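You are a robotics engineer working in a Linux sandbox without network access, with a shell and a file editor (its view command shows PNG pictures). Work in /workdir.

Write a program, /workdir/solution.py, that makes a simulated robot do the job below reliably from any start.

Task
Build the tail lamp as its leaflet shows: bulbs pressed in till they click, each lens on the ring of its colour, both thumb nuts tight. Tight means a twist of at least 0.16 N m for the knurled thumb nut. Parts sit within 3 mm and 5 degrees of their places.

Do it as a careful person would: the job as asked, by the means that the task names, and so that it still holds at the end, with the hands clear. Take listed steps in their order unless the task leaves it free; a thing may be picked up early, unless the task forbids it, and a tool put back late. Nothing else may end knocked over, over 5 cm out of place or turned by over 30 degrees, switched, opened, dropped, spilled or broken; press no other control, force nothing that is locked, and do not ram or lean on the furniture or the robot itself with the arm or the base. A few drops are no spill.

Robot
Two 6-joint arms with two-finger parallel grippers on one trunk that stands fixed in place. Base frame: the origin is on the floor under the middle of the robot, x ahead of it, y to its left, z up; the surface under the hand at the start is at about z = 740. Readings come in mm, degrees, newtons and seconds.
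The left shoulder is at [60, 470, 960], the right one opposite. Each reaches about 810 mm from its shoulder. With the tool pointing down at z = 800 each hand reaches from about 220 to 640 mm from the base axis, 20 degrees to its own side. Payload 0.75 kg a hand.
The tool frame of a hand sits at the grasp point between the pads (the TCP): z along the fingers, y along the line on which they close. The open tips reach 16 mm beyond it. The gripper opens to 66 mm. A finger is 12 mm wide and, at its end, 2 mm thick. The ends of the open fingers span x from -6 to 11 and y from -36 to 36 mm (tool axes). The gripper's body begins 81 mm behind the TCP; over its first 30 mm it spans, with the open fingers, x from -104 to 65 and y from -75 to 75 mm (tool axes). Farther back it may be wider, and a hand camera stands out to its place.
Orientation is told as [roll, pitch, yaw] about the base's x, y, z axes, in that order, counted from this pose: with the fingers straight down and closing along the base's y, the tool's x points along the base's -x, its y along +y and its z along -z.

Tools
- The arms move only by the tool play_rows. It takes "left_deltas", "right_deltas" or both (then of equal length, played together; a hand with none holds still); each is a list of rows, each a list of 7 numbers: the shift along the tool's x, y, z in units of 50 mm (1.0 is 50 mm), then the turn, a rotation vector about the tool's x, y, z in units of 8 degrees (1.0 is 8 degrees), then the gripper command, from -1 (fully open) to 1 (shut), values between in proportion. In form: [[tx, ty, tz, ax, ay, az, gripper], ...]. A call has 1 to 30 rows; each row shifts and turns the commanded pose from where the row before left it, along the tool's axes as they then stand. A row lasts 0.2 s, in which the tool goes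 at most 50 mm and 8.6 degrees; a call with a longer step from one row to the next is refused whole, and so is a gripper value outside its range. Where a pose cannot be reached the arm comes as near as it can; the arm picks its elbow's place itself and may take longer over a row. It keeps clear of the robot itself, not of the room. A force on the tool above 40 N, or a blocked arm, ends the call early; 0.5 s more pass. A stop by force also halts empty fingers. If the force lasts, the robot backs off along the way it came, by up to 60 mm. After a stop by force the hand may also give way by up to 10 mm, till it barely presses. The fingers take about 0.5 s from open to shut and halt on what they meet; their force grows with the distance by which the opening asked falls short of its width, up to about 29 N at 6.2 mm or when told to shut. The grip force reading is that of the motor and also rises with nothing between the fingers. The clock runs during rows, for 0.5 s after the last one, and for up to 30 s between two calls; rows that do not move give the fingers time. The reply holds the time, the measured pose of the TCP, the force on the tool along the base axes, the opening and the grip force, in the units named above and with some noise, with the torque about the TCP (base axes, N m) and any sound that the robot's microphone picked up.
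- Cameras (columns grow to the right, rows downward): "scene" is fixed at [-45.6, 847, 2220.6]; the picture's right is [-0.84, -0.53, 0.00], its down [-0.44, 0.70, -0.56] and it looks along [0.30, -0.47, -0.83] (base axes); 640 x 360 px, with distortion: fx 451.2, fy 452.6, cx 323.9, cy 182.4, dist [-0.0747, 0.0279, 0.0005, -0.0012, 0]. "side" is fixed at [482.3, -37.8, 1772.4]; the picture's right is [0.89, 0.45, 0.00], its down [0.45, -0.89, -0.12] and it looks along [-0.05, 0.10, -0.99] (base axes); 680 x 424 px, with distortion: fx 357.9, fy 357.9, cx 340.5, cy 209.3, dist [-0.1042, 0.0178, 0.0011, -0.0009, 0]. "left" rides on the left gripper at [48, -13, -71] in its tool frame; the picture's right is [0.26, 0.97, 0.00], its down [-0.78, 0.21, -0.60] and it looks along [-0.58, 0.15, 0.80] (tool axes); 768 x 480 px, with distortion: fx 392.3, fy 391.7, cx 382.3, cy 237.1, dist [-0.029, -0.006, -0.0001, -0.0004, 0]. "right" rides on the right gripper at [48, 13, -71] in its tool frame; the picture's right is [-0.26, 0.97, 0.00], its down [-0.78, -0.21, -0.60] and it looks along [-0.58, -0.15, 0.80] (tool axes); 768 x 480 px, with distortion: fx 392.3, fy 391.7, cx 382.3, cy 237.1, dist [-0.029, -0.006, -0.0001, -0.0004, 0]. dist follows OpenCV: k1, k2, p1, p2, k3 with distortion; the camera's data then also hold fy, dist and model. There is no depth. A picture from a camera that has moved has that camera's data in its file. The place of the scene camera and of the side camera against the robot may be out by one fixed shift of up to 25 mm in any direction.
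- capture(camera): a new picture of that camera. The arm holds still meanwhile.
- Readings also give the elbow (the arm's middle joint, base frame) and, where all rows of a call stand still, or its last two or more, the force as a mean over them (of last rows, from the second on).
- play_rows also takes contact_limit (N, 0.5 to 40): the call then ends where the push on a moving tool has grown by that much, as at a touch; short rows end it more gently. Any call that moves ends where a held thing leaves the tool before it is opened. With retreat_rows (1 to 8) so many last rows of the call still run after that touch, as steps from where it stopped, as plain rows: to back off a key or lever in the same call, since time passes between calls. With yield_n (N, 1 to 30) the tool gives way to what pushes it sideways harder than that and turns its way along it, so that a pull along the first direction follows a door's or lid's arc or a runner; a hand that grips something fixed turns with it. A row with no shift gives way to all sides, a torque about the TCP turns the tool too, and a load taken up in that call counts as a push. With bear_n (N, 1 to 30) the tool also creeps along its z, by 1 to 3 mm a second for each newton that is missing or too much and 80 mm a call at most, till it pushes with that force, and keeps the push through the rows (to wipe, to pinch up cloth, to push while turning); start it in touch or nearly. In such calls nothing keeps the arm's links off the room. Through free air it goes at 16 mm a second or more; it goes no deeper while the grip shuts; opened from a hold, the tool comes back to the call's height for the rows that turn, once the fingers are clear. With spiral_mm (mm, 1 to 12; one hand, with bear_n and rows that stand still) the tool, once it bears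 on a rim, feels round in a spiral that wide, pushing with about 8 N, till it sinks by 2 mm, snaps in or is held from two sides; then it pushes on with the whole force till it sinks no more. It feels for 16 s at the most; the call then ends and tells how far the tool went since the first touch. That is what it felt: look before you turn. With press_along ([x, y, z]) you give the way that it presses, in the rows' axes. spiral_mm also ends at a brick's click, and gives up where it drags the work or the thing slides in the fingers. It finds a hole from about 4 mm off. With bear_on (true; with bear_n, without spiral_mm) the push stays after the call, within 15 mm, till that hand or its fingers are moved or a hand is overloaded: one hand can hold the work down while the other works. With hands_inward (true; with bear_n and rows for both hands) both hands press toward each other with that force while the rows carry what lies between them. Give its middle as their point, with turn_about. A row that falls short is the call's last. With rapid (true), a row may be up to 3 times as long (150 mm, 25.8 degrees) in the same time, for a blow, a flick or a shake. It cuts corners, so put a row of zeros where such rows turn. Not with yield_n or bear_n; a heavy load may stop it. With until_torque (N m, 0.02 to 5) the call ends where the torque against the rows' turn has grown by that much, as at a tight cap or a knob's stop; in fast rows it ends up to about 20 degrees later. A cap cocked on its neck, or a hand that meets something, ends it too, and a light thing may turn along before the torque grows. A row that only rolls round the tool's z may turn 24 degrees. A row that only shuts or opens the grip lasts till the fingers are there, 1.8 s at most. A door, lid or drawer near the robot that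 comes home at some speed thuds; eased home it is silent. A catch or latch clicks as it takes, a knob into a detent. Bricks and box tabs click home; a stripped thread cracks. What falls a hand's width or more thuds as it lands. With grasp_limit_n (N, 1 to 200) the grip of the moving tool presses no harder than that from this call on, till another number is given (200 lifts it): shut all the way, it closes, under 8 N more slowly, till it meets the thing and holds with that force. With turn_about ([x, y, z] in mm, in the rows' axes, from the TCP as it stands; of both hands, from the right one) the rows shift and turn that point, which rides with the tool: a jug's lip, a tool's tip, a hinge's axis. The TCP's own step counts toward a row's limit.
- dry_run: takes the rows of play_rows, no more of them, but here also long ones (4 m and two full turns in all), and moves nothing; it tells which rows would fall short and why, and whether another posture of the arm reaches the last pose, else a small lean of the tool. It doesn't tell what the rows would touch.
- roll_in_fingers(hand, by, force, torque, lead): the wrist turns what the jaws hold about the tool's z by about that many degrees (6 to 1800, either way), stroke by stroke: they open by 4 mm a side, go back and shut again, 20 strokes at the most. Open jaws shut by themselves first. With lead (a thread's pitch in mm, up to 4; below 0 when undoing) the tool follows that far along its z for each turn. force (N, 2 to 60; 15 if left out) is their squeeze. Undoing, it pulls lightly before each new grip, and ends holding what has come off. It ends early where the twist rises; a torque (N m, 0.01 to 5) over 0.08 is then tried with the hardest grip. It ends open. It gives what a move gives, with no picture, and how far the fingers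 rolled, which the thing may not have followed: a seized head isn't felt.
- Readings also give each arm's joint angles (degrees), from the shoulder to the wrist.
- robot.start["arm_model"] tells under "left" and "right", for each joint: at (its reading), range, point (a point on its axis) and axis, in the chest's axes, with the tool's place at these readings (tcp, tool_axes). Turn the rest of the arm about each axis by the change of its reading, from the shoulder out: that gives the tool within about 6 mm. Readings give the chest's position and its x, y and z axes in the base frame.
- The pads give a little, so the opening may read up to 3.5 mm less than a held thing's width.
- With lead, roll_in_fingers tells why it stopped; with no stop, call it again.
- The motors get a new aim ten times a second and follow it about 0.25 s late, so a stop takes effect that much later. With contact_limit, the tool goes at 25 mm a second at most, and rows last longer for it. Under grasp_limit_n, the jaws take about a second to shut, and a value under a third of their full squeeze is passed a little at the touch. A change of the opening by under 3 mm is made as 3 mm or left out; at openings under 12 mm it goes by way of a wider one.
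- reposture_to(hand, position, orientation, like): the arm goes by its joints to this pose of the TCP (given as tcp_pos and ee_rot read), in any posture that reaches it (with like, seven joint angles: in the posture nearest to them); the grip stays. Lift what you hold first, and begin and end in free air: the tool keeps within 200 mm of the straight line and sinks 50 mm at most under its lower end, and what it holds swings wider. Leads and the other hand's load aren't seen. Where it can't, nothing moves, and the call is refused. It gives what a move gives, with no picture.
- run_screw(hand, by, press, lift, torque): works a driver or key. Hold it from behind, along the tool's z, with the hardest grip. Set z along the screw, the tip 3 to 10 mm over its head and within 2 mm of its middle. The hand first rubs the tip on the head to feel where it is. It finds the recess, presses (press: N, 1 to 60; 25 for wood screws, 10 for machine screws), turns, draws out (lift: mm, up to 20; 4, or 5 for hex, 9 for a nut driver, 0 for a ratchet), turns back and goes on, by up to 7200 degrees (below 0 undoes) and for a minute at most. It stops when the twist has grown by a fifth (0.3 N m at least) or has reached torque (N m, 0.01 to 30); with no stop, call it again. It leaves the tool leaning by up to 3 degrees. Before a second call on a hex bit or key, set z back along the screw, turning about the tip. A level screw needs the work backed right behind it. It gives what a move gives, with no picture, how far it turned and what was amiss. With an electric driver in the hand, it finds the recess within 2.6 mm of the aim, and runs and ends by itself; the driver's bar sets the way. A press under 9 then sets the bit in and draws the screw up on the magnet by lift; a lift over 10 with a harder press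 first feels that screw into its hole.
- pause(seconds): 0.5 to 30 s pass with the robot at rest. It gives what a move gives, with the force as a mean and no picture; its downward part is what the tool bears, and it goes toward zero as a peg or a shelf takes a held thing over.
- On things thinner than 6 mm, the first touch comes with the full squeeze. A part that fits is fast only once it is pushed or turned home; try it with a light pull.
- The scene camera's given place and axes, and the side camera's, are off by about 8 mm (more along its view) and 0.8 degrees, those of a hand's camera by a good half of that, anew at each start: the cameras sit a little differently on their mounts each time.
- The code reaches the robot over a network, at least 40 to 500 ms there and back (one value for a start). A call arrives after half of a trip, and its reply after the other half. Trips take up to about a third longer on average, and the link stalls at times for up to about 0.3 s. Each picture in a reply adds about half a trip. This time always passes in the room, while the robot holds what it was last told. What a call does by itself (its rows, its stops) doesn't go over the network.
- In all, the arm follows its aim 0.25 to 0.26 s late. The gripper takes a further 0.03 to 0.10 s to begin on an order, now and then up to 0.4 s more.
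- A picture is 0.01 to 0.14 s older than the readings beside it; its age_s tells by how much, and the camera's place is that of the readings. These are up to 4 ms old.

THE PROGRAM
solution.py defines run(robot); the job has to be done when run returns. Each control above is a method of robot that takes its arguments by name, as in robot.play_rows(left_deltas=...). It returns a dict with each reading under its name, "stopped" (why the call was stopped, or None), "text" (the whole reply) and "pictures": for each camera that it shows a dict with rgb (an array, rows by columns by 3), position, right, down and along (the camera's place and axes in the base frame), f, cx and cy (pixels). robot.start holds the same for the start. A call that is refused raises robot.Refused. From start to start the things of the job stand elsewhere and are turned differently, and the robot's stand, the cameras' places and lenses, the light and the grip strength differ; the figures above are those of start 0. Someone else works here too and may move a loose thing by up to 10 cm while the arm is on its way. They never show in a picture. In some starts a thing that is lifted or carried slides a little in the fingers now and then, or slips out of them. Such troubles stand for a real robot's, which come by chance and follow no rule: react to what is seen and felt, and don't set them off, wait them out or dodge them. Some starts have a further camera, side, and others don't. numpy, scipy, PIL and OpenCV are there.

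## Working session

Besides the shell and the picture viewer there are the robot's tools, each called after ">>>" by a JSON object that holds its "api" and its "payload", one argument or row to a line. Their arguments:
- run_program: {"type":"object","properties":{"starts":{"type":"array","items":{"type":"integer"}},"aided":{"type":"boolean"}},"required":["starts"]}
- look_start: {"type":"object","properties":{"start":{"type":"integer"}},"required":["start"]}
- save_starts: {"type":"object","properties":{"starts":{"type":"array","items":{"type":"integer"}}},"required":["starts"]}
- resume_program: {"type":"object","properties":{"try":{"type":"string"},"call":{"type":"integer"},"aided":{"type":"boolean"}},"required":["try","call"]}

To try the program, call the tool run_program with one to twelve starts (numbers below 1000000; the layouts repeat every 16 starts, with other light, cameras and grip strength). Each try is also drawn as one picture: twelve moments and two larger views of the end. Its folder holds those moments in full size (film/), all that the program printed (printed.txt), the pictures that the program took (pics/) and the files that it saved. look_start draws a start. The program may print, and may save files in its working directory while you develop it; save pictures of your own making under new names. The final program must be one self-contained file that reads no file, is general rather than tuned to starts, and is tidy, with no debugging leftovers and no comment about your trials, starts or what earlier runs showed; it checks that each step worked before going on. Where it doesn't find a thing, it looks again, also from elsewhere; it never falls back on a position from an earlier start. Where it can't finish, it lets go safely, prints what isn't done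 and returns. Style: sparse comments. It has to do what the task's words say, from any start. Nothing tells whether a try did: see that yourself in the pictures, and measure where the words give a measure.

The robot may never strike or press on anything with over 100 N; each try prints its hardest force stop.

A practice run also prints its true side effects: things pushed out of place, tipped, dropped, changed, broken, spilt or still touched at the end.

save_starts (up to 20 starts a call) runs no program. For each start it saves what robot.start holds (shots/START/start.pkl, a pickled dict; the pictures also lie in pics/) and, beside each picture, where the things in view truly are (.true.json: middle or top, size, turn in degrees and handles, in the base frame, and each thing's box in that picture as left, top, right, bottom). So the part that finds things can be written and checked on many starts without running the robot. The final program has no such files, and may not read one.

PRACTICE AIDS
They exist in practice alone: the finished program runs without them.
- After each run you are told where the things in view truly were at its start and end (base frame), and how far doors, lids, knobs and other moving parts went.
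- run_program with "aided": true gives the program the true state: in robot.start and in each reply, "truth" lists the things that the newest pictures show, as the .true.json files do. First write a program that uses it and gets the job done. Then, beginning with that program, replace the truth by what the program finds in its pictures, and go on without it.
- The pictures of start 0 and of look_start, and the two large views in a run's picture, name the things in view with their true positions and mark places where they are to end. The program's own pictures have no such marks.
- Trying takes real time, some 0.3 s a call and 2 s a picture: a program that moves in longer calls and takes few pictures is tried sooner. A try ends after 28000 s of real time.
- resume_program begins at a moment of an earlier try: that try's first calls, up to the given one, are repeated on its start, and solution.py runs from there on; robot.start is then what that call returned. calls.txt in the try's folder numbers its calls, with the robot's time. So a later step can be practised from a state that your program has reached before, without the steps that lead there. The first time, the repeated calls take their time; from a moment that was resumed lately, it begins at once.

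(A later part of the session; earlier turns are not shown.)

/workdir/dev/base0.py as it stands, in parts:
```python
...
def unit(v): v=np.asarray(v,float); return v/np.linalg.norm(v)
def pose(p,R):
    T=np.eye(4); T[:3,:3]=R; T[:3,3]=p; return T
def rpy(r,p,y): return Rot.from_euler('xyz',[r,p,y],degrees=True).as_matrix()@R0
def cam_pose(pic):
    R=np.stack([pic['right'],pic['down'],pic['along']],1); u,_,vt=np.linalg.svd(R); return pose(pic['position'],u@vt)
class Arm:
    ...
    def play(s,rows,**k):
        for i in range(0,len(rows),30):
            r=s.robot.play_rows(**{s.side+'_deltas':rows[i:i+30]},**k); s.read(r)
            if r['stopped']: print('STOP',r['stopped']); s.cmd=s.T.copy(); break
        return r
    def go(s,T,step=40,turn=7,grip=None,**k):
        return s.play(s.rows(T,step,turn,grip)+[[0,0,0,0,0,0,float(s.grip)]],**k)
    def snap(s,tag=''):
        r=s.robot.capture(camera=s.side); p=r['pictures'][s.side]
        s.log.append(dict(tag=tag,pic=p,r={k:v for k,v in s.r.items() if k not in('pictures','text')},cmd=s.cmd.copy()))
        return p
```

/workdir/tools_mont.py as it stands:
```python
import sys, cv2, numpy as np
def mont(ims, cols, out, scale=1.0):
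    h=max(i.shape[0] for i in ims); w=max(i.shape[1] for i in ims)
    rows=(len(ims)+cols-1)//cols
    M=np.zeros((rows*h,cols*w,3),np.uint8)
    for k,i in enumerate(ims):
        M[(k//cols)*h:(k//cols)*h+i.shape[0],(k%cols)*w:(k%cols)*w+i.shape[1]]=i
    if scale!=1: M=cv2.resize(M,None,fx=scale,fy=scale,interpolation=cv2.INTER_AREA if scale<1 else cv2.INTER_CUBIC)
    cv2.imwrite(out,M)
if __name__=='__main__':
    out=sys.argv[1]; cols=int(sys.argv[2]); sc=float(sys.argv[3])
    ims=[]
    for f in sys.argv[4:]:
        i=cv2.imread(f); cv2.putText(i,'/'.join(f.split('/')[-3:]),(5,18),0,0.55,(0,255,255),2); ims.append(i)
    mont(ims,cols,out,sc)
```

View /workdir/tmp/a.png

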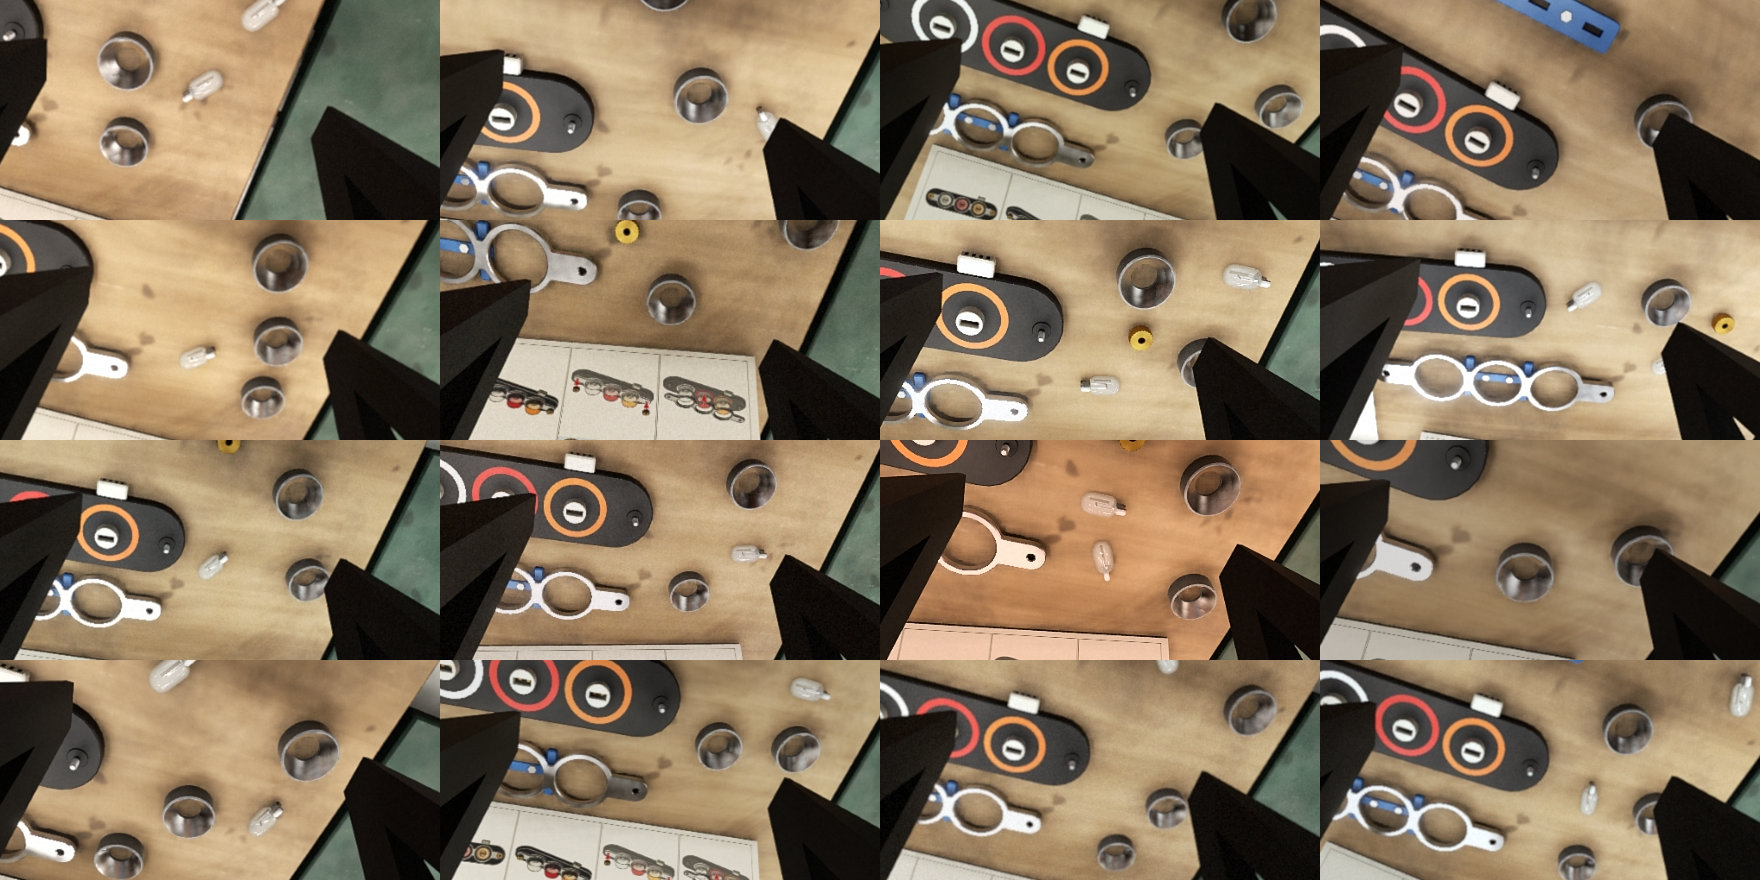

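```bash
cd /workdir; cat > dev/geo0.py <<'E'
import sys; sys.path.insert(0,'/workdir/dev'); sys.path.insert(0,'/workdir')
from base0 import *
from tools_mont import mont
np.set_printoptions(precision=2,suppress=True,linewidth=200)
def inv(T): return np.linalg.inv(T)
def apply(T,P): return np.asarray(P,float)@T[:3,:3].T+T[:3,3]
def twist(x): return pose(x[:3],Rot.from_rotvec(np.radians(x[3:6])).as_matrix())
def untwist(T): return np.r_[T[:3,3],np.degrees(Rot.from_matrix(T[:3,:3]).as_rotvec())]
class Lens:
    def __init__(s,p): s.f=np.array([p['f'],p.get('fy',p['f'])]); s.c=np.array([p['cx'],p['cy']]); s.d=np.array(p.get('dist',[0]*5),float); s.shape=p['rgb'].shape[:2]
    def project(s,P):
        z=np.maximum(P[...,2],1.0); x=P[...,0]/z; y=P[...,1]/z; r=np.minimum(x*x+y*y,2.2); k1,k2,p1,p2,k3=s.d
        g=1+r*(k1+r*(k2+r*k3))
        return np.stack([x*g+2*p1*x*y+p2*(r+2*x*x),y*g+p1*(r+2*y*y)+2*p2*x*y],-1)*s.f+s.c
    def rays(s,uv):
        K=np.array([[s.f[0],0,s.c[0]],[0,s.f[1],s.c[1]],[0,0,1]])
        q=cv2.undistortPoints(np.asarray(uv,float).reshape(-1,1,2),K,s.d).reshape(-1,2)
        return np.c_[q,np.ones(len(q))]
def sample(img,uv):
    return cv2.remap(img,uv[...,0].astype(np.float32),uv[...,1].astype(np.float32),cv2.INTER_LINEAR,borderMode=cv2.BORDER_REPLICATE)
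def circle(c,r,n=48):
    a=np.arange(n)*2*np.pi/n; u=np.stack([np.cos(a),np.sin(a),0*a],1)
    return np.array(c)+r*u, u
def find_edges(ch,uv,n,reach,thr):
    t=np.arange(-reach-1,reach+1.01,0.5)
    prof=sample(ch,uv[:,None]+n[:,None]*t[None,:,None])
    g=prof[:,:-2]-prof[:,2:]; t=t[1:-1]
    s=g*np.exp(-0.5*(t/reach)**2); k=np.clip(s.argmax(1),1,len(t)-2); i=np.arange(len(k))
    a,b,c=g[i,k-1],g[i,k],g[i,k+1]
    off=t[k]+0.5*np.clip(0.5*(a-c)/np.minimum(a-2*b+c,-1e-6),-1,1)
    ok=(b>thr)&(b>=a)&(b>=c)&(uv[:,0]>3)&(uv[:,1]>3)&(uv[:,0]<ch.shape[1]-4)&(uv[:,1]<ch.shape[0]-4)
    return off,ok
def normals(L,T,P,N):
    Tg=np.cross([0,0,1.],N)
    uv=L.project(apply(T,P)); t=L.project(apply(T,P+0.2*Tg))-uv; o=L.project(apply(T,P+0.2*N))-uv
    n=np.c_[t[:,1],-t[:,0]]; n/=np.linalg.norm(n,axis=1)[:,None]+1e-9
    return uv,n*np.sign((n*o).sum(1))[:,None]
def rings(g,n=64):
    P=[];N=[]
    for k in(-1,0,1):
        p,u=circle([0,k*g['pitch'],g['top']],g['ro'],n); P.append(p);N.append(u)
        p,u=circle([0,k*g['pitch'],g['top']],g['ri'],n); P.append(p);N.append(-u)
    return np.vstack(P),np.vstack(N)
def gn(f,x,iters=4,scale=1.0,prior=None):
    x=np.array(x,float)
    for _ in range(iters):
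        r=f(x); J=np.stack([(f(x+1e-3*e)-r)/1e-3 for e in np.eye(len(x))],1)
        w=1/(1+(r/scale)**2); H=J.T@(J*w[:,None]); b=J.T@(w*r)
        if prior is not None: H=H+np.diag(1/prior**2); b=b+x/prior**2
        x-=np.linalg.solve(H,b)
    return x
def fit_rings(pic,T0,g,reaches=(24,16,10,6,4,2,2),mask=None):
    # T0: housing -> camera
    L=Lens(pic); ch=cv2.GaussianBlur(pic['rgb'][:,:,0].astype(np.float32),(0,0),0.7); P,N=rings(g); x=np.zeros(6)
    for reach in reaches:
        uv,n=normals(L,T0@twist(x),P,N); off,ok=find_edges(ch,uv,n,reach,18)
        q=uv+n*off[:,None]
        f=lambda x:((L.project(apply(T0@twist(x),P[ok]))-q[ok])*n[ok]).sum(1)
        x=gn(f,x,3,max(reach/4,0.4),np.array([30,30,30,8,8,8.]))
    r=f(x); inl=np.abs(r)<1
    return T0@twist(x),inl.sum(),r[inl].std(),(np.flatnonzero(ok)[inl],q[ok][inl],n[ok][inl])
def search_rings(pic,Twc,H,g,span=70):
    # coarse search in the plane; H: housing->world
    L=Lens(pic); ch=pic['rgb'][:,:,0].astype(np.float32); res=2.0
    xs=np.arange(-span-45,span+45,res); ys=np.arange(-span-115,span+115,res); X,Y=np.meshgrid(xs,ys)
    T=inv(Twc)@H; uv=L.project(apply(T,np.stack([X,Y,0*X+g['top']],-1))); o=sample(ch,uv)
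    valid=(uv[...,0]>0)&(uv[...,0]<767)&(uv[...,1]>0)&(uv[...,1]<479)
    o=cv2.GaussianBlur(o,(0,0),1.0)-cv2.GaussianBlur(o,(0,0),3.0); o=np.clip(o,-25,25)*valid
    best=None
    for sc in(0.85,0.92,1,1.08,1.17):
      for yaw in range(-8,9,4):
        tx,ty=np.meshgrid(np.arange(-44,45,res),np.arange(-124,125,res)); t=0*tx
        for k in(-1,0,1):
            c=sc*k*g['pitch']*np.array([-np.sin(np.radians(yaw)),np.cos(np.radians(yaw))]); t+=np.exp(-0.5*((np.hypot(tx-c[0],ty-c[1])-sc*(g['ro']+g['ri'])/2)/3)**2)
        t=(t-cv2.GaussianBlur(t,(0,0),3.0)).astype(np.float32)
        m=cv2.filter2D(o.astype(np.float32),-1,t/np.linalg.norm(t),borderType=cv2.BORDER_CONSTANT); m=m*(np.abs(X)<span)*(np.abs(Y)<40); j=np.unravel_index(m.argmax(),m.shape)
        if best is None or m[j]>best[0]: best=(m[j],X[j],Y[j],yaw,sc)
    _,x,y,yaw,sc=best
    T=T@twist([x,y,0,0,0,yaw]); c=apply(T,[0,0,g['top']]); T[:3,3]+=c/sc-c
    return T
def draw(pic,T,P,col=(0,255,0),im=None,s=1):
    if im is None: im=cv2.resize(pic['rgb'][:,:,::-1],None,fx=s,fy=s,interpolation=cv2.INTER_CUBIC)
    for u in Lens(pic).project(apply(T,P)):
        if np.abs(u).max()<3000: cv2.circle(im,tuple(np.round(((u+.5)*s-.5)*8).astype(int)),6,col,-1,cv2.LINE_AA,3)
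    return im
E
python3 - <<'E'
import sys; sys.path.insert(0,'dev')
from geo0 import *
log=pickle.load(open('runs/003_start13/log.pkl','rb'))
g=dict(pitch=70,top=12,ro=33,ri=27)
H=twist([397,103,740,0,0,6]); ims=[]
for i in (5,6,7,8,16,18):
    p=log[i]['pic']; C=cam_pose(p); T=search_rings(p,C,H,g)
    T,n,sd,_=fit_rings(p,T,g,reaches=(10,6,4,2,2)); print(i,n,sd,untwist(H@inv(T)@inv(C))[3:],(H@inv(T))[:3,3]-C[:3,3])
    im=draw(p,inv(C)@H,rings(g)[0],(255,0,0)); ims.append(draw(p,T,rings(g)[0],im=im))
mont(ims,2,'tmp/a.png')
E
```

```text
5 184 0.4037354273162831 [ 2.19 -4.95  3.35] [-24.68  -6.51 -20.39]
6 79 0.4188763090468286 [ 2.69 -3.87  3.72] [ -6.78  -7.76 -14.42]
7 46 0.30044101540670637 [7.29 3.89 4.64] [  7.32 -20.35   1.72]
8 98 0.4905088604016588 [ 0.75 -1.89  3.86] [ 6.49 -7.26 -9.94]
16 96 0.4068779170042182 [ 2.51 -0.5   2.79] [  0.91  -3.34 -11.44]
18 83 0.3697528850767026 [3.29 0.55 4.44] [  2.37 -14.08  -6.63]
```

View /workdir/tmp/a.png

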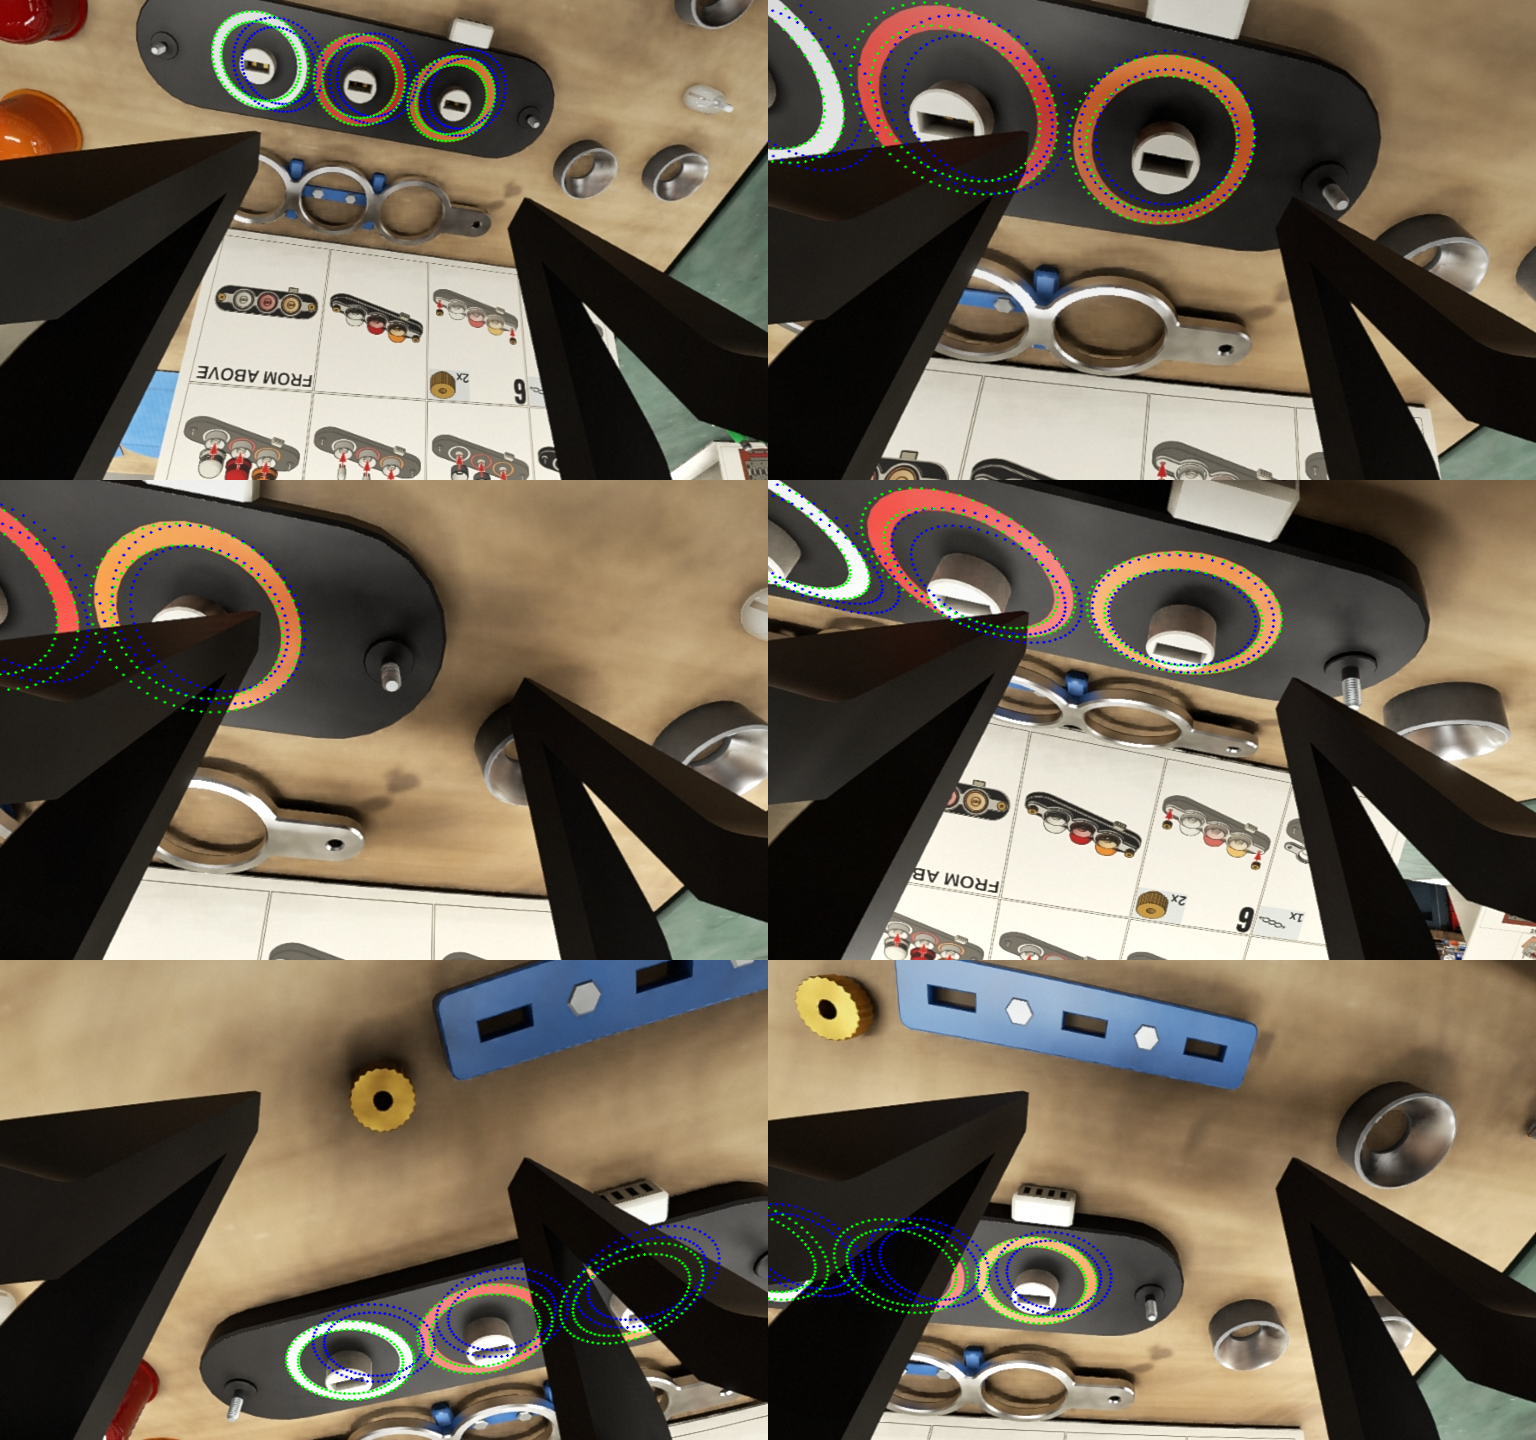

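```bash
cd /workdir; cat >> dev/base0.py <<'E'
def Rz(a): return Rot.from_euler('z',a,degrees=True).as_matrix()
def Ry(a): return Rot.from_euler('y',a,degrees=True).as_matrix()
UP,FORE,HAND,KINK=305.94,300.0,200.0,11.31
def fk(side,q):
    m=-1 if side=='left' else 1; A=Rz(m*q[0]); p=np.array([60,-470.*m,960])+A@Ry(q[1]+KINK)@[0,0,UP]
    A=A@Ry(q[1]+q[2]); p=p+A[:,2]*FORE; A=A@Rz(m*q[3])@Ry(q[4])@Rz(m*q[5]); return pose(p+A[:,2]*HAND,A)
def ik(side,T):
    m=-1 if side=='left' else 1; w=T[:3,3]-HAND*T[:3,2]-[60,-470.*m,960]; d=np.linalg.norm(w)
    if d>UP+FORE-1: return None
    az=np.degrees(np.arctan2(w[1],w[0])); el=np.degrees(np.arccos(w[2]/d))
    a=np.degrees(np.arccos((UP*UP+d*d-FORE*FORE)/(2*UP*d))); b=np.degrees(np.arccos((d*d-UP*UP-FORE*FORE)/(2*UP*FORE)))
    q1=el-a-KINK; q2=b+KINK; e=Rot.from_matrix((Rz(az)@Ry(q1+q2)).T@T[:3,:3]).as_euler('ZYZ',degrees=True)
    return np.array([m*az,q1,q2,m*e[0],e[1],m*e[2]])
def joints(r,side): return np.delete(r[side+'_joint angles'],2)
E
cat dev/base0.py > solution.py; cat >> solution.py <<'E'
def view(a,target,dist,R,px=(382,130)):
    d=a.mount[:3,:3]@unit([(px[0]-382)/392,(px[1]-237)/392,1])
    return pose(np.array(target,float)-R@(a.mount[:3,3]+d*dist),R)
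def ok(side,T):
    q=ik(side,T)
    return q is not None and q[1]<65 and 25<q[2]<160 and 25<q[4]<115 and abs(q[3])<80 and abs(q[5])<160
def run(robot):
    L=Arm(robot,'left'); Rr=Arm(robot,'right'); rng=np.random.default_rng(1)
    h=[t for t in robot.start['truth'] if 'housing' in t['name']][0]; c=np.array(h['centre'])+[5,0,-5]
    Rr.go(pose([300,-380,1050],rpy(0,0,0))); L.go(pose([300,380,1050],rpy(0,0,0)))
    for a in (L,Rr):
        m=1 if a is L else -1
        a.go(pose([c[0],c[1]+m*200,980],rpy(0,0,0)))
        for g in (-1,-.6,-.2,.2,.6,1,.2,-.6,-1):
            a.play([[0,0,0,0,0,0,g]]*4); a.snap('grip')
        n=0
        while n<45:
            R=rpy(rng.uniform(-30,30),rng.uniform(-25,20),rng.uniform(-45,45))
            T=view(a,c,rng.uniform(190,340),R,(rng.uniform(300,460),rng.uniform(60,110)))
            mid=[]
            if not ok(a.side,T) or T[2,3]<860 or T[0,3]>c[0]+40 or T[0,3]<230: continue
            w=Rot.from_matrix(a.cmd[:3,:3].T@T[:3,:3]).as_rotvec()
            if not all(ok(a.side,pose(a.cmd[:3,3]*(1-s)+s*T[:3,3],a.cmd[:3,:3]@Rot.from_rotvec(w*s).as_matrix())) for s in np.linspace(0.1,1,10)): continue
            a.go(T,step=30,turn=5); a.snap('cal'); n+=1
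        a.go(pose([300,m*380,1050],rpy(0,0,0)))
    pickle.dump(dict(L=L.log,R=Rr.log,h=h),open('log.pkl','wb'))
E
python3 - <<'E'
import sys; sys.path.insert(0,'dev')
from geo0 import *
for s in range(4):
  d=pickle.load(open(f'shots/{s}/start.pkl','rb'))
  for side in('left','right'):
    q=np.delete(d['arm_model'][side]['at'],2); T=pose(d[side+'_tcp_pos'],rpy(*d[side+'_ee_rot'])); print(untwist(inv(T)@fk(side,q)),ik(side,T)-q)
E
```

```text
[-0.5  -0.09  0.01  0.05  0.02  0.05] [ 0.04 -0.1   0.13 -0.06 -0.03  0.09]
[-0.1   0.37  0.52 -0.04  0.04 -0.02] [ 0.01 -0.05 -0.02 -0.05  0.09  0.02]
[-0.25 -0.13  0.32  0.01  0.03 -0.02] [ 0.03 -0.06  0.02 -0.03  0.03  0.01]
[-0.14  0.46  0.42  0.02  0.07 -0.06] [-0.   -0.14  0.12 -0.04 -0.04  0.05]
[-0.06 -0.33  0.48 -0.03  0.07  0.09] [ 0.01 -0.12  0.1  -0.05 -0.04  0.09]
[-0.26  0.14  0.32 -0.01  0.03 -0.01] [ 0.01 -0.08  0.04 -0.02  0.02  0.03]
[-0.21 -0.28  0.49 -0.01  0.03  0.06] [ 0.01 -0.1   0.05 -0.02  0.02  0.07]
[-0.08  0.22  0.39 -0.03  0.04 -0.  ] [ 0.01 -0.05  0.   -0.05  0.05  0.02]
```

>>> {"api": "run_program", "payload": {
  "starts": [9,13],
  "aided": true
}}

```text
start 9: the program ran to its end; ended at 270 s after 222 calls; force stops 0; side effects: none; picture: runs/004_start9/film.png
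truly, at the start (base frame, mm): tail lamp housing middle [399.0, -6.0, 757.0], turned -89.0 degrees; lamp reflector middle [268.0, 192.0, 750.0], turned -93.0 degrees; orange lens middle [439.0, -234.0, 765.0], turned -99.0 degrees; lamp reflector middle [347.0, 248.0, 750.0], turned -60.0 degrees; red lens middle [410.0, -375.0, 765.0], turned 9.0 degrees; lamp reflector middle [493.0, 219.0, 750.0], turned 56.0 degrees; white lens middle [313.0, -296.0, 765.0], turned -82.0 degrees; chrome bezel middle [521.0, -3.0, 752.0], turned -89.0 degrees; wedge bulb middle [428.0, 275.0, 750.0], turned 101.0 degrees; wedge bulb middle [242.0, -181.0, 750.0], turned 114.0 degrees; wedge bulb middle [255.0, 284.0, 750.0], turned 160.0 degrees; knurled thumb nut middle [305.0, -70.0, 747.0], turned 25.0 degrees; knurled thumb nut middle [238.0, -18.0, 747.0], turned 172.0 degrees; kit box leaflet middle [660.0, -370.0, 873.0], turned 91.0 degrees; dirty filter middle [432.0, -520.0, 762.0], turned -86.0 degrees
truly, at the end (base frame, mm): tail lamp housing middle [399.0, -6.0, 757.0], turned -89.0 degrees; lamp reflector middle [268.0, 192.0, 750.0], turned -93.0 degrees; orange lens middle [439.0, -234.0, 765.0], turned -99.0 degrees; lamp reflector middle [347.0, 248.0, 750.0], turned -60.0 degrees; red lens middle [410.0, -375.0, 765.0], turned 9.0 degrees; lamp reflector middle [493.0, 219.0, 750.0], turned 56.0 degrees; white lens middle [313.0, -296.0, 765.0], turned -82.0 degrees; chrome bezel middle [521.0, -3.0, 752.0], turned -89.0 degrees; wedge bulb middle [428.0, 275.0, 750.0], turned 101.0 degrees; wedge bulb middle [242.0, -181.0, 750.0], turned 114.0 degrees; wedge bulb middle [255.0, 284.0, 750.0], turned 160.0 degrees; knurled thumb nut middle [305.0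, -70.0, 747.0], turned 25.0 degrees; knurled thumb nut middle [238.0, -18.0, 747.0], turned 172.0 degrees; dirty filter middle [432.0, -520.0, 762.0], turned -86.0 degrees; wing nut middle [405.0, -696.0, 873.0], turned -89.0 degrees; kit box leaflet middle [660.0, -370.0, 873.0], turned 91.0 degrees

start 13: the program ran to its end; ended at 303 s after 222 calls; force stops 0; side effects: none; picture: runs/004_start13/film.png
truly, at the start (base frame, mm): tail lamp housing middle [392.0, 103.0, 757.0], turned -84.0 degrees; lamp reflector middle [260.0, 329.0, 750.0], turned 178.0 degrees; orange lens middle [509.0, -132.0, 765.0], turned 26.0 degrees; lamp reflector middle [414.0, 318.0, 750.0], turned 107.0 degrees; red lens middle [406.0, -120.0, 765.0], turned 155.0 degrees; lamp reflector middle [391.0, 405.0, 750.0], turned 37.0 degrees; white lens middle [348.0, -254.0, 765.0], turned 4.0 degrees; chrome bezel middle [505.0, 110.0, 752.0], turned -85.0 degrees; wedge bulb middle [217.0, 410.0, 750.0], turned 2.0 degrees; wedge bulb middle [330.0, -146.0, 750.0], turned -115.0 degrees; wedge bulb middle [327.0, 384.0, 750.0], turned 93.0 degrees; knurled thumb nut middle [273.0, -176.0, 747.0], turned -148.0 degrees; knurled thumb nut middle [274.0, 78.0, 747.0], turned 179.0 degrees; tail lamp leaflet middle [644.0, 230.0, 873.0], turned -85.0 degrees
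truly, at the end (base frame, mm): tail lamp housing middle [392.0, 103.0, 757.0], turned -84.0 degrees; lamp reflector middle [260.0, 329.0, 750.0], turned 178.0 degrees; orange lens middle [509.0, -132.0, 765.0], turned 26.0 degrees; lamp reflector middle [414.0, 318.0, 750.0], turned 107.0 degrees; red lens middle [406.0, -120.0, 765.0], turned 155.0 degrees; lamp reflector middle [391.0, 405.0, 750.0], turned 37.0 degrees; white lens middle [348.0, -254.0, 765.0], turned 4.0 degrees; chrome bezel middle [505.0, 110.0, 752.0], turned -85.0 degrees; wedge bulb middle [217.0, 410.0, 750.0], turned 2.0 degrees; wedge bulb middle [330.0, -146.0, 750.0], turned -115.0 degrees; wedge bulb middle [327.0, 384.0, 750.0], turned 93.0 degrees; knurled thumb nut middle [273.0, -176.0, 747.0], turned -148.0 degrees; knurled thumb nut middle [274.0, 78.0, 747.0], turned 179.0 degrees; wing nut middle [442.0, -589.0, 873.0], turned -85.0 degrees; dirty filter middle [455.0, -412.0, 762.0], turned -82.0 degrees; air cleaner lid middle [447.0, -649.0, 866.0], turned -85.0 degrees
```

```bash
cd /workdir; du -sh runs; df -h /workdir | tail -1; cat > dev/cal1.py <<'E'
from geo0 import *
g=dict(pitch=70,top=12,ro=32.5,ri=26.5)
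out={}
for run in('004_start9','004_start13'):
    D=pickle.load(open(f'runs/{run}/log.pkl','rb')); h=D['h']; H=twist([h['centre'][0],h['centre'][1],740,0,0,h['yaw']+90])@twist([5,0,0,0,0,0])
    for k,side in(('L','left'),('R','right')):
        res=[];G=[]
        for e in D[k]:
            if e['tag']!='cal': continue
            p=e['pic']; C=cam_pose(p); T=search_rings(p,C,H,g,span=45)
            T,n,sd,(idx,q,nn)=fit_rings(p,T,g,reaches=(8,5,3,2,2))
            L=Lens(p)
            def f(x):
                P,_=rings(dict(g,ro=g['ro']+x[6],ri=g['ri']+x[7])); return ((L.project(apply(T@twist(x),P[idx]))-q)*nn).sum(1)
            x=gn(f,np.zeros(8),5,0.4); G.append([g['ro']+x[6],g['ri']+x[7],n,f(x).std(),np.linalg.norm(T[:3,3])])
        G=np.array(G); print(run,side,np.median(G,0),G.std(0)); print(np.polyfit(G[G[:,2]>200,4],G[G[:,2]>200,0],1),np.polyfit(G[G[:,2]>200,4],G[G[:,2]>200,1],1))
E
time python3 dev/cal1.py
```

```text
405M	runs
/dev/vda        252G  1.9G   80G   3% /
004_start9 left [ 32.15  25.59 215.     0.15 285.01] [ 0.02  0.04 29.61  0.03 36.33]
[ 0.   32.15] [-0.   25.78]
004_start9 right [ 32.14  25.6  205.     0.16 252.07] [ 0.03  0.04 37.49  0.01 43.61]
[ 0.   32.05] [-0.   25.76]
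004_start13 left [ 32.19  25.57 185.     0.15 267.68] [ 0.02  0.06 33.31  0.01 39.96]
[ 0.   32.03] [-0.  25.7]
004_start13 right [ 32.17  25.56 197.     0.15 277.31] [ 0.04  0.05 36.52  0.01 39.12]
[ 0.   31.99] [-0.   25.79]
real	0m9.243s
user	0m8.942s
sys	0m0.447s
```

```bash
cd /workdir; cat > dev/cal2.py <<'E'
from geo0 import *
g=dict(pitch=68,top=12,ro=31.2,ri=24.86)
out={}
for run in('004_start9','004_start13'):
    D=pickle.load(open(f'runs/{run}/log.pkl','rb')); h=D['h']; H=twist([h['centre'][0],h['centre'][1],740,0,0,h['yaw']+90])@twist([5,0,0,0,0,0])
    for k,side in(('L','left'),('R','right')):
        res=[]
        for e in D[k]:
            if e['tag']!='cal': continue
            p=e['pic']; C=cam_pose(p); T=search_rings(p,C,H,g,span=45)
            T,n,sd,_=fit_rings(p,T,g,reaches=(8,5,3,2,2))
            res.append(dict(C=C,T=T,n=n,sd=sd,q=joints(e['r'],side),cmd=e['cmd'],F=e['r'][side+'_force'],tcp=pose(e['r'][side+'_tcp_pos'],rpy(*e['r'][side+'_ee_rot']))))
        out[run,side]=(H,res)
pickle.dump(out,open('tmp/cal.pkl','wb'))
E
python3 dev/cal2.py; cat > dev/cal3.py <<'E'
from geo0 import *
from scipy.optimize import least_squares
out=pickle.load(open('tmp/cal.pkl','rb'))
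for (run,side),(H,res) in out.items():
    print('==',run,side)
    M=inv(res[0]['tcp'])@res[0]['C']
    E=[]
    for i,e in enumerate(res):
        tt=H@inv(e['T'])@inv(M); qt=ik(side,tt); qc=ik(side,e['cmd']); qr=ik(side,e['tcp'])
        if qt is None or qr is None or e['n']<150: continue
        E.append(np.r_[tt[:3,3]-e['tcp'][:3,3],untwist(tt@inv(e['tcp']))[3:],qt-qr,qr-qc])
        if i<12 and run=='004_start9': print(e['n'],e['q'],E[-1])
    print('mean',np.mean(E,0)); print('sd  ',np.std(E,0))
E
python3 dev/cal3.py
```

```text
== 004_start9 left
300 [ 43.6  53.6  31.3  14.1 100.   28.6] [ -5.01  -0.84 -10.68   1.93   2.21  -4.25   0.53   6.49 -10.36   0.13   7.49  -1.95  -0.09   1.04  -2.24   0.17   1.49   0.2 ]
298 [ 63.   29.9  85.  -15.1  47.9  92. ] [ 13.99   6.89 -11.76   4.22   1.1   -1.99  -1.7    3.02  -3.56   0.97   3.89  -5.29   0.09   1.29  -0.47  -0.05   0.21   0.27]
344 [ 72.1  49.7  35.2 -19.5  93.3  81.9] [ 15.43  10.84 -12.8    4.14   1.76  -1.47  -1.93   3.26  -3.83   0.22   3.66  -4.87  -0.03  -0.81   1.28   0.23  -0.68   0.13]
329 [45.  32.9 84.2 27.4 46.3 25. ] [  1.96  -1.15 -10.6    1.7    1.77  -4.28  -0.59   3.39  -4.41  -0.14   5.1   -3.04   0.13  -0.22  -0.2   -0.43   0.07   0.69]
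348 [42.6 19.9 87.8 23.6 62.2 51.9] [  6.21  -1.96 -15.24   1.75   1.97  -4.25  -0.66   4.47  -4.33   0.12   4.16  -3.66  -0.     0.93  -0.09   0.26  -0.02  -0.32]
268 [ 73.3  33.6  62.5 -25.8  72.2 106.9] [ 18.38  11.65 -14.23   4.48   1.02  -0.86  -2.26   2.13  -1.44   0.59   2.19  -4.63   0.09  -0.09  -0.06   0.06   0.3   -0.26]
295 [ 71.8  29.5  75.4 -25.9  61.9  91.5] [ 17.76   8.96 -13.6    4.51   0.66  -0.98  -2.06   2.65  -2.3    0.51   2.54  -4.75   0.1    1.22  -0.22  -0.17   0.27   0.27]
302 [53.4 14.6 88.6  7.  61.2 78.6] [ 11.28   2.59 -18.14   3.12   1.8   -3.4   -1.55   4.09  -3.15   0.61   3.21  -4.86  -0.06   0.94  -0.13  -0.06  -0.31  -0.28]
346 [ 64.   49.5  52.1 -20.5  79.2  60.6] [ 9.53  6.08 -8.58  4.03  1.96 -1.44 -1.11  4.02 -5.95  0.15  5.14 -4.62 -0.12 -0.43  0.66  0.21 -0.03  0.09]
340 [41.5 31.7 68.1 23.  73.3 26.5] [  2.33  -0.68 -14.63   1.63   1.89  -4.27  -0.29   4.12  -4.45   0.04   4.36  -3.14  -0.05   1.2    0.26  -0.03   0.15   0.12]
348 [ 70.   55.   33.6 -22.4  92.1  60.2] [ 11.61   9.57 -11.28   4.01   1.83  -1.25  -1.47   4.09  -5.78   0.03   4.59  -4.84   0.13   0.34  -0.77   0.06   0.76  -0.05]
315 [ 45.   22.5 100.5  25.5  36.5   4.3] [  1.54  -4.82 -11.6    1.84   1.96  -4.16  -0.4    3.5   -4.06   0.21   4.6   -3.35   0.07   1.09  -0.43   0.22   0.35  -0.12]
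mean [  6.82   2.13 -13.68   2.83   1.76  -3.13  -0.89   3.76  -4.14   0.25   4.12  -3.89  -0.05   0.33   0.14   0.18   0.04  -0.08]
sd   [5.93 5.32 2.16 1.09 0.4  1.22 0.72 0.75 1.47 0.35 0.98 0.84 0.14 0.76 0.62 0.23 0.37 0.27]
== 004_start9 right
339 [46.8 34.6 68.2 11.7 70.1 17.3] [  0.57  10.16 -22.74  -0.4   -1.35  -0.12   1.2    2.43   0.08  -1.29  -3.38   1.04   0.12  -0.56   0.61  -0.62   0.21   0.41]
359 [34.5 37.7 51.8 26.1 95.8 27. ] [ -3.36  12.67 -28.59  -0.87  -1.01  -0.42   1.74   1.04   3.24  -1.23  -5.09   0.01   0.18  -0.39   0.56  -0.44  -0.27  -0.09]
301 [ 38.   32.9  77.9  27.7  63.3 -19.5] [ -2.87  13.76 -20.8   -0.89  -1.36  -0.31   2.03   2.27  -0.15  -1.25  -3.58   1.43  -0.17   1.36  -0.45  -0.44   0.34   0.31]
352 [48.1 30.1 84.  15.  49.5 21.1] [  2.49  10.43 -19.22  -0.35  -1.13  -0.01   1.02   2.99  -1.26  -1.26  -2.49   1.07   0.08   1.06  -0.02  -0.26  -0.15   0.  ]
338 [ 78.5  43.   48.6 -28.2  88.4  57.8] [ 12.45   3.1  -20.11   0.51  -0.87   0.09  -0.96   1.38   1.57  -0.86  -3.66   0.85   0.23  -0.09   0.7   -0.23  -0.48   0.  ]
326 [ 69.6  39.8  68.  -24.6  71.6  65.2] [  8.9    5.19 -17.29   0.41  -0.75   0.31  -0.52   2.47  -0.91  -0.93  -2.26   0.42  -0.     1.85  -0.63  -0.58   0.58  -0.09]
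301 [ 66.4  31.3  84.4 -23.5  52.8 102.9] [  7.81   4.97 -16.85   0.58  -0.48   0.58  -0.59   2.38  -0.48  -0.86  -2.79   0.24   0.01   1.39  -0.36  -0.41   0.3   -0.14]
348 [ 62.8  49.2  41.9 -11.   83.5  56.4] [  5.62   2.97 -20.57   0.19  -1.06  -0.07  -0.07   1.42   1.4   -0.96  -3.4    0.73   0.21  -0.06   0.06  -0.57   0.04   0.14]
339 [ 68.1  44.   58.4 -19.8  76.9  32.8] [  7.17   6.36 -18.92   0.23  -1.15   0.18  -0.11   2.75  -1.2   -1.2   -2.08   0.73   0.02   1.9   -0.84  -0.2    0.74   0.05]
354 [ 64.4  28.   66.6 -12.9  81.9  51.9] [  8.52   6.62 -24.47   0.22  -1.06  -0.03  -0.22   2.31   1.03  -1.03  -3.9    0.85   0.27   1.51  -0.62  -0.56   0.14  -0.3 ]
291 [ 66.8  36.8  48.5 -13.6  96.6  79.7] [  8.39   2.31 -25.87   0.39  -1.07  -0.13  -0.43   0.54   4.12  -0.74  -5.35   0.99   0.08   0.22  -0.3   -0.45   0.22  -0.26]
304 [ 62.   39.7  60.1 -15.   77.5  39.5] [  5.59   6.37 -20.66   0.16  -1.21   0.14   0.15   2.43  -0.19  -1.22  -2.78   1.01   0.22  -0.1   -0.46  -0.43   0.29   0.36]
mean [  3.72   7.88 -21.95  -0.11  -1.01  -0.03   0.54   2.14   0.72  -0.98  -3.6    0.64   0.08   0.72  -0.3   -0.44   0.17   0.08]
sd   [4.25 4.01 3.02 0.46 0.24 0.26 0.89 1.05 1.89 0.45 0.99 0.62 0.12 0.79 0.6  0.22 0.38 0.32]
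== 004_start13 left
mean [  5.23  -0.97 -18.94   1.5    1.16   2.64  -0.15   2.9   -0.72  -0.59  -0.27   3.    -0.01   0.25  -0.15   0.04   0.11  -0.11]
sd   [4.75 5.36 2.4  0.73 1.47 0.73 0.93 0.95 1.43 0.4  0.93 0.64 0.14 0.63 0.42 0.26 0.3  0.32]
== 004_start13 right
mean [  3.7   -4.09 -17.07  -1.46   1.06  -4.08  -0.16   1.5    0.34  -1.15   0.06   4.44  -0.     0.71  -0.56   0.2    0.52  -0.03]
sd   [3.2  2.97 1.88 0.71 0.86 0.5  0.29 0.77 1.38 0.27 0.67 0.39 0.1  0.83 0.9  0.22 0.55 0.34]
```

```bash
cd /workdir; cat > dev/cal4.py <<'E'
from geo0 import *
from scipy.optimize import least_squares
out=pickle.load(open('tmp/cal.pkl','rb'))
def levers(side,q):
    m=-1 if side=='left' else 1; S=np.array([60,-470.*m,960]); A=Rz(m*q[0]); ay=A[:,1].copy(); E=S+A@Ry(q[1]+KINK)@[0,0,UP]
    A=A@Ry(q[1]+q[2]); W=E+A[:,2]*FORE; az=A[:,2]*m; A=A@Rz(m*q[3]); ap=A[:,1].copy(); A=A@Ry(q[4])@Rz(m*q[5]); Hc=W+A[:,2]*90-A[:,0]*15
    g=np.array([0,0,-9.81e-3]); ms=[(0.8,S+0.7*(E-S)),(0.8,(E+W)/2),(0.85,Hc)]
    t=lambda p,a,ms:sum(mm*np.cross(c-p,g)@a for mm,c in ms)
    return np.array([0,t(S,ay,ms),t(E,ay,ms[1:]),t(W,az,ms[2:]),t(W,ap,ms[2:]),t(W,A[:,2]*m,ms[2:])])
for run in('004_start9','004_start13'):
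  for mode in('off','sag','sag+tool'):
    H=out[run,'left'][0]; data=[]
    for a,side in enumerate(('left','right')):
        res=[e for e in out[run,side][1] if e['n']>220]; M=np.mean([inv(e['tcp'])@e['C'] for e in res],0); u,_,vt=np.linalg.svd(M[:3,:3]); M[:3,:3]=u@vt
        for e in res:
            q=ik(side,e['C']@inv(M))
            if q is not None: data.append((a,side,M,q,levers(side,q),e['T']))
    def f(x,full=False):
        Hh=H@twist([x[0],x[1],x[2],0,0,x[3]]); s=1+x[4]/100; r=[]
        for a,side,M,q,tq,T in data:
            y=x[5+24*a:29+24*a]; qq=q+y[:6]+(y[12:18]*tq if mode!='off' else 0)
            C=fk(side,qq)@M@twist(y[6:12]); Ts=T.copy(); Ts[:3,3]*=s
            if mode=='sag+tool': C=pose([60,470-940*a,960],np.eye(3))@twist(y[18:24])@pose([-60,-470+940*a,-960],np.eye(3))@C
            d=untwist(inv(Hh)@C@Ts); r.append(d*[1,1,1,3,3,3])
        r=np.array(r)
        if full: return r/[1,1,1,3,3,3]
        pr=np.r_[3,3,3,1,20,np.tile(np.r_[[5]*6,[5]*3,[.5]*3,[2]*6,[3]*3,[1]*3],2)]
        return np.r_[r.ravel()/0.5,x/pr]
    x=least_squares(f,np.zeros(53),loss='soft_l1').x
    print(run,mode,'H',x[:4],'pitch',68*(1+x[4]/100),'res',f(x,True).std(0))
    for a in(0,1): y=x[5+24*a:29+24*a]; print('   off',y[:6],'mount',y[6:12],'sag',y[12:18],'base',y[18:])
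E
time python3 dev/cal4.py
```

```text
004_start9 off H [-2.25  5.84  4.53  1.12] pitch 71.9668397278856 res [0.89 0.29 0.25 0.08 0.1  0.07]
   off [-0.91  0.04 -0.25 -0.09  3.92 -2.64] mount [-4.67  2.28 -4.36  0.14 -0.04  0.04] sag [-0. -0.  0. -0.  0. -0.] base [ 0.  0. -0.  0.  0.  0.]
   off [ 1.34 -0.12  0.02 -1.   -1.04  0.42] mount [ 2.79 -2.3   6.81  0.23 -0.39 -0.29] sag [0. 0. 0. 0. 0. 0.] base [0. 0. 0. 0. 0. 0.]
004_start9 sag H [-2.11  5.6   3.32  1.1 ] pitch 71.95557988525755 res [0.88 0.27 0.21 0.07 0.09 0.07]
   off [-0.93  0.38 -0.37 -0.1   3.98 -2.72] mount [-4.69  1.71 -3.69  0.11 -0.09  0.  ] sag [-0.   -0.03  0.02  0.28 -0.14  1.44] base [0. 0. 0. 0. 0. 0.]
   off [ 1.31 -0.13  0.25 -1.01 -1.08  0.42] mount [ 2.66 -2.84  7.45  0.21 -0.36 -0.27] sag [ 0.    0.   -0.05  0.16  0.12 -0.08] base [0. 0. 0. 0. 0. 0.]
004_start9 sag+tool H [-1.5   3.25  2.23  0.94] pitch 72.00324697508317 res [0.84 0.27 0.2  0.04 0.08 0.06]
   off [-0.76 -0.04 -0.4  -0.16  3.99 -2.76] mount [-5.13  0.77 -4.32 -0.11 -0.01  0.07] sag [ 0.   -0.03  0.   -0.04 -0.17  0.55] base [ 2.44 -0.72 -0.64  0.21  0.6   0.03]
   off [ 1.13 -0.23  0.29 -1.01 -1.06  0.43] mount [ 2.78 -2.81  7.15  0.19 -0.37 -0.28] sag [-0.    0.   -0.08  0.05  0.11  0.01] base [-0.52 -1.7  -1.26 -0.09  0.11  0.04]
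004_start13 off H [-3.15  1.08  3.01  0.13] pitch 72.05228004748815 res [0.22 0.18 0.23 0.09 0.11 0.04]
   off [ 0.21  0.28 -0.07 -0.83  1.47  3.55] mount [-3.14  0.05  0.28  0.39  0.18  0.12] sag [-0. -0.  0. -0.  0. -0.] base [-0. -0. -0. -0.  0. -0.]
   off [ 0.09  0.42 -0.43 -0.51  1.93  4.18] mount [-2.78 -0.51 -4.72 -0.58 -0.19 -0.07] sag [0. 0. 0. 0. 0. 0.] base [0. 0. 0. 0. 0. 0.]
004_start13 sag H [-2.45  1.07  2.93  0.14] pitch 72.02473841067194 res [0.21 0.16 0.23 0.09 0.11 0.04]
   off [ 0.15  0.5  -0.26 -0.82  1.44  3.51] mount [-3.15  0.25  0.09  0.41  0.19  0.13] sag [ 0.   -0.02  0.03 -0.19 -0.11 -1.26] base [ 0. -0.  0. -0.  0. -0.]
   off [ 0.04  0.69 -0.41 -0.49  1.92  4.12] mount [-2.77 -0.29 -4.86 -0.57 -0.21 -0.08] sag [-0.   -0.02 -0.05 -0.13  0.1  -0.28] base [0. 0. 0. 0. 0. 0.]
004_start13 sag+tool H [-1.63  0.48  2.11  0.03] pitch 71.99389373147523 res [0.13 0.13 0.14 0.04 0.09 0.02]
   off [ 0.28  0.58 -0.16 -0.78  1.45  3.55] mount [-2.63  1.1   0.72  0.62  0.1   0.06] sag [-0.   -0.01  0.01 -0.03 -0.05  0.07] base [ 1.09 -0.38 -1.12  0.1  -0.37 -0.01]
   off [ 0.07  0.75 -0.24 -0.42  1.92  4.32] mount [-3.05  0.4  -4.28 -0.39 -0.15 -0.04] sag [ 0.   -0.01 -0.07 -0.02  0.06 -0.11] base [ 0.46  0.05 -0.69 -0.04 -0.39  0.  ]
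real	1m6.194s
user	1m19.841s
sys	0m0.051s
```

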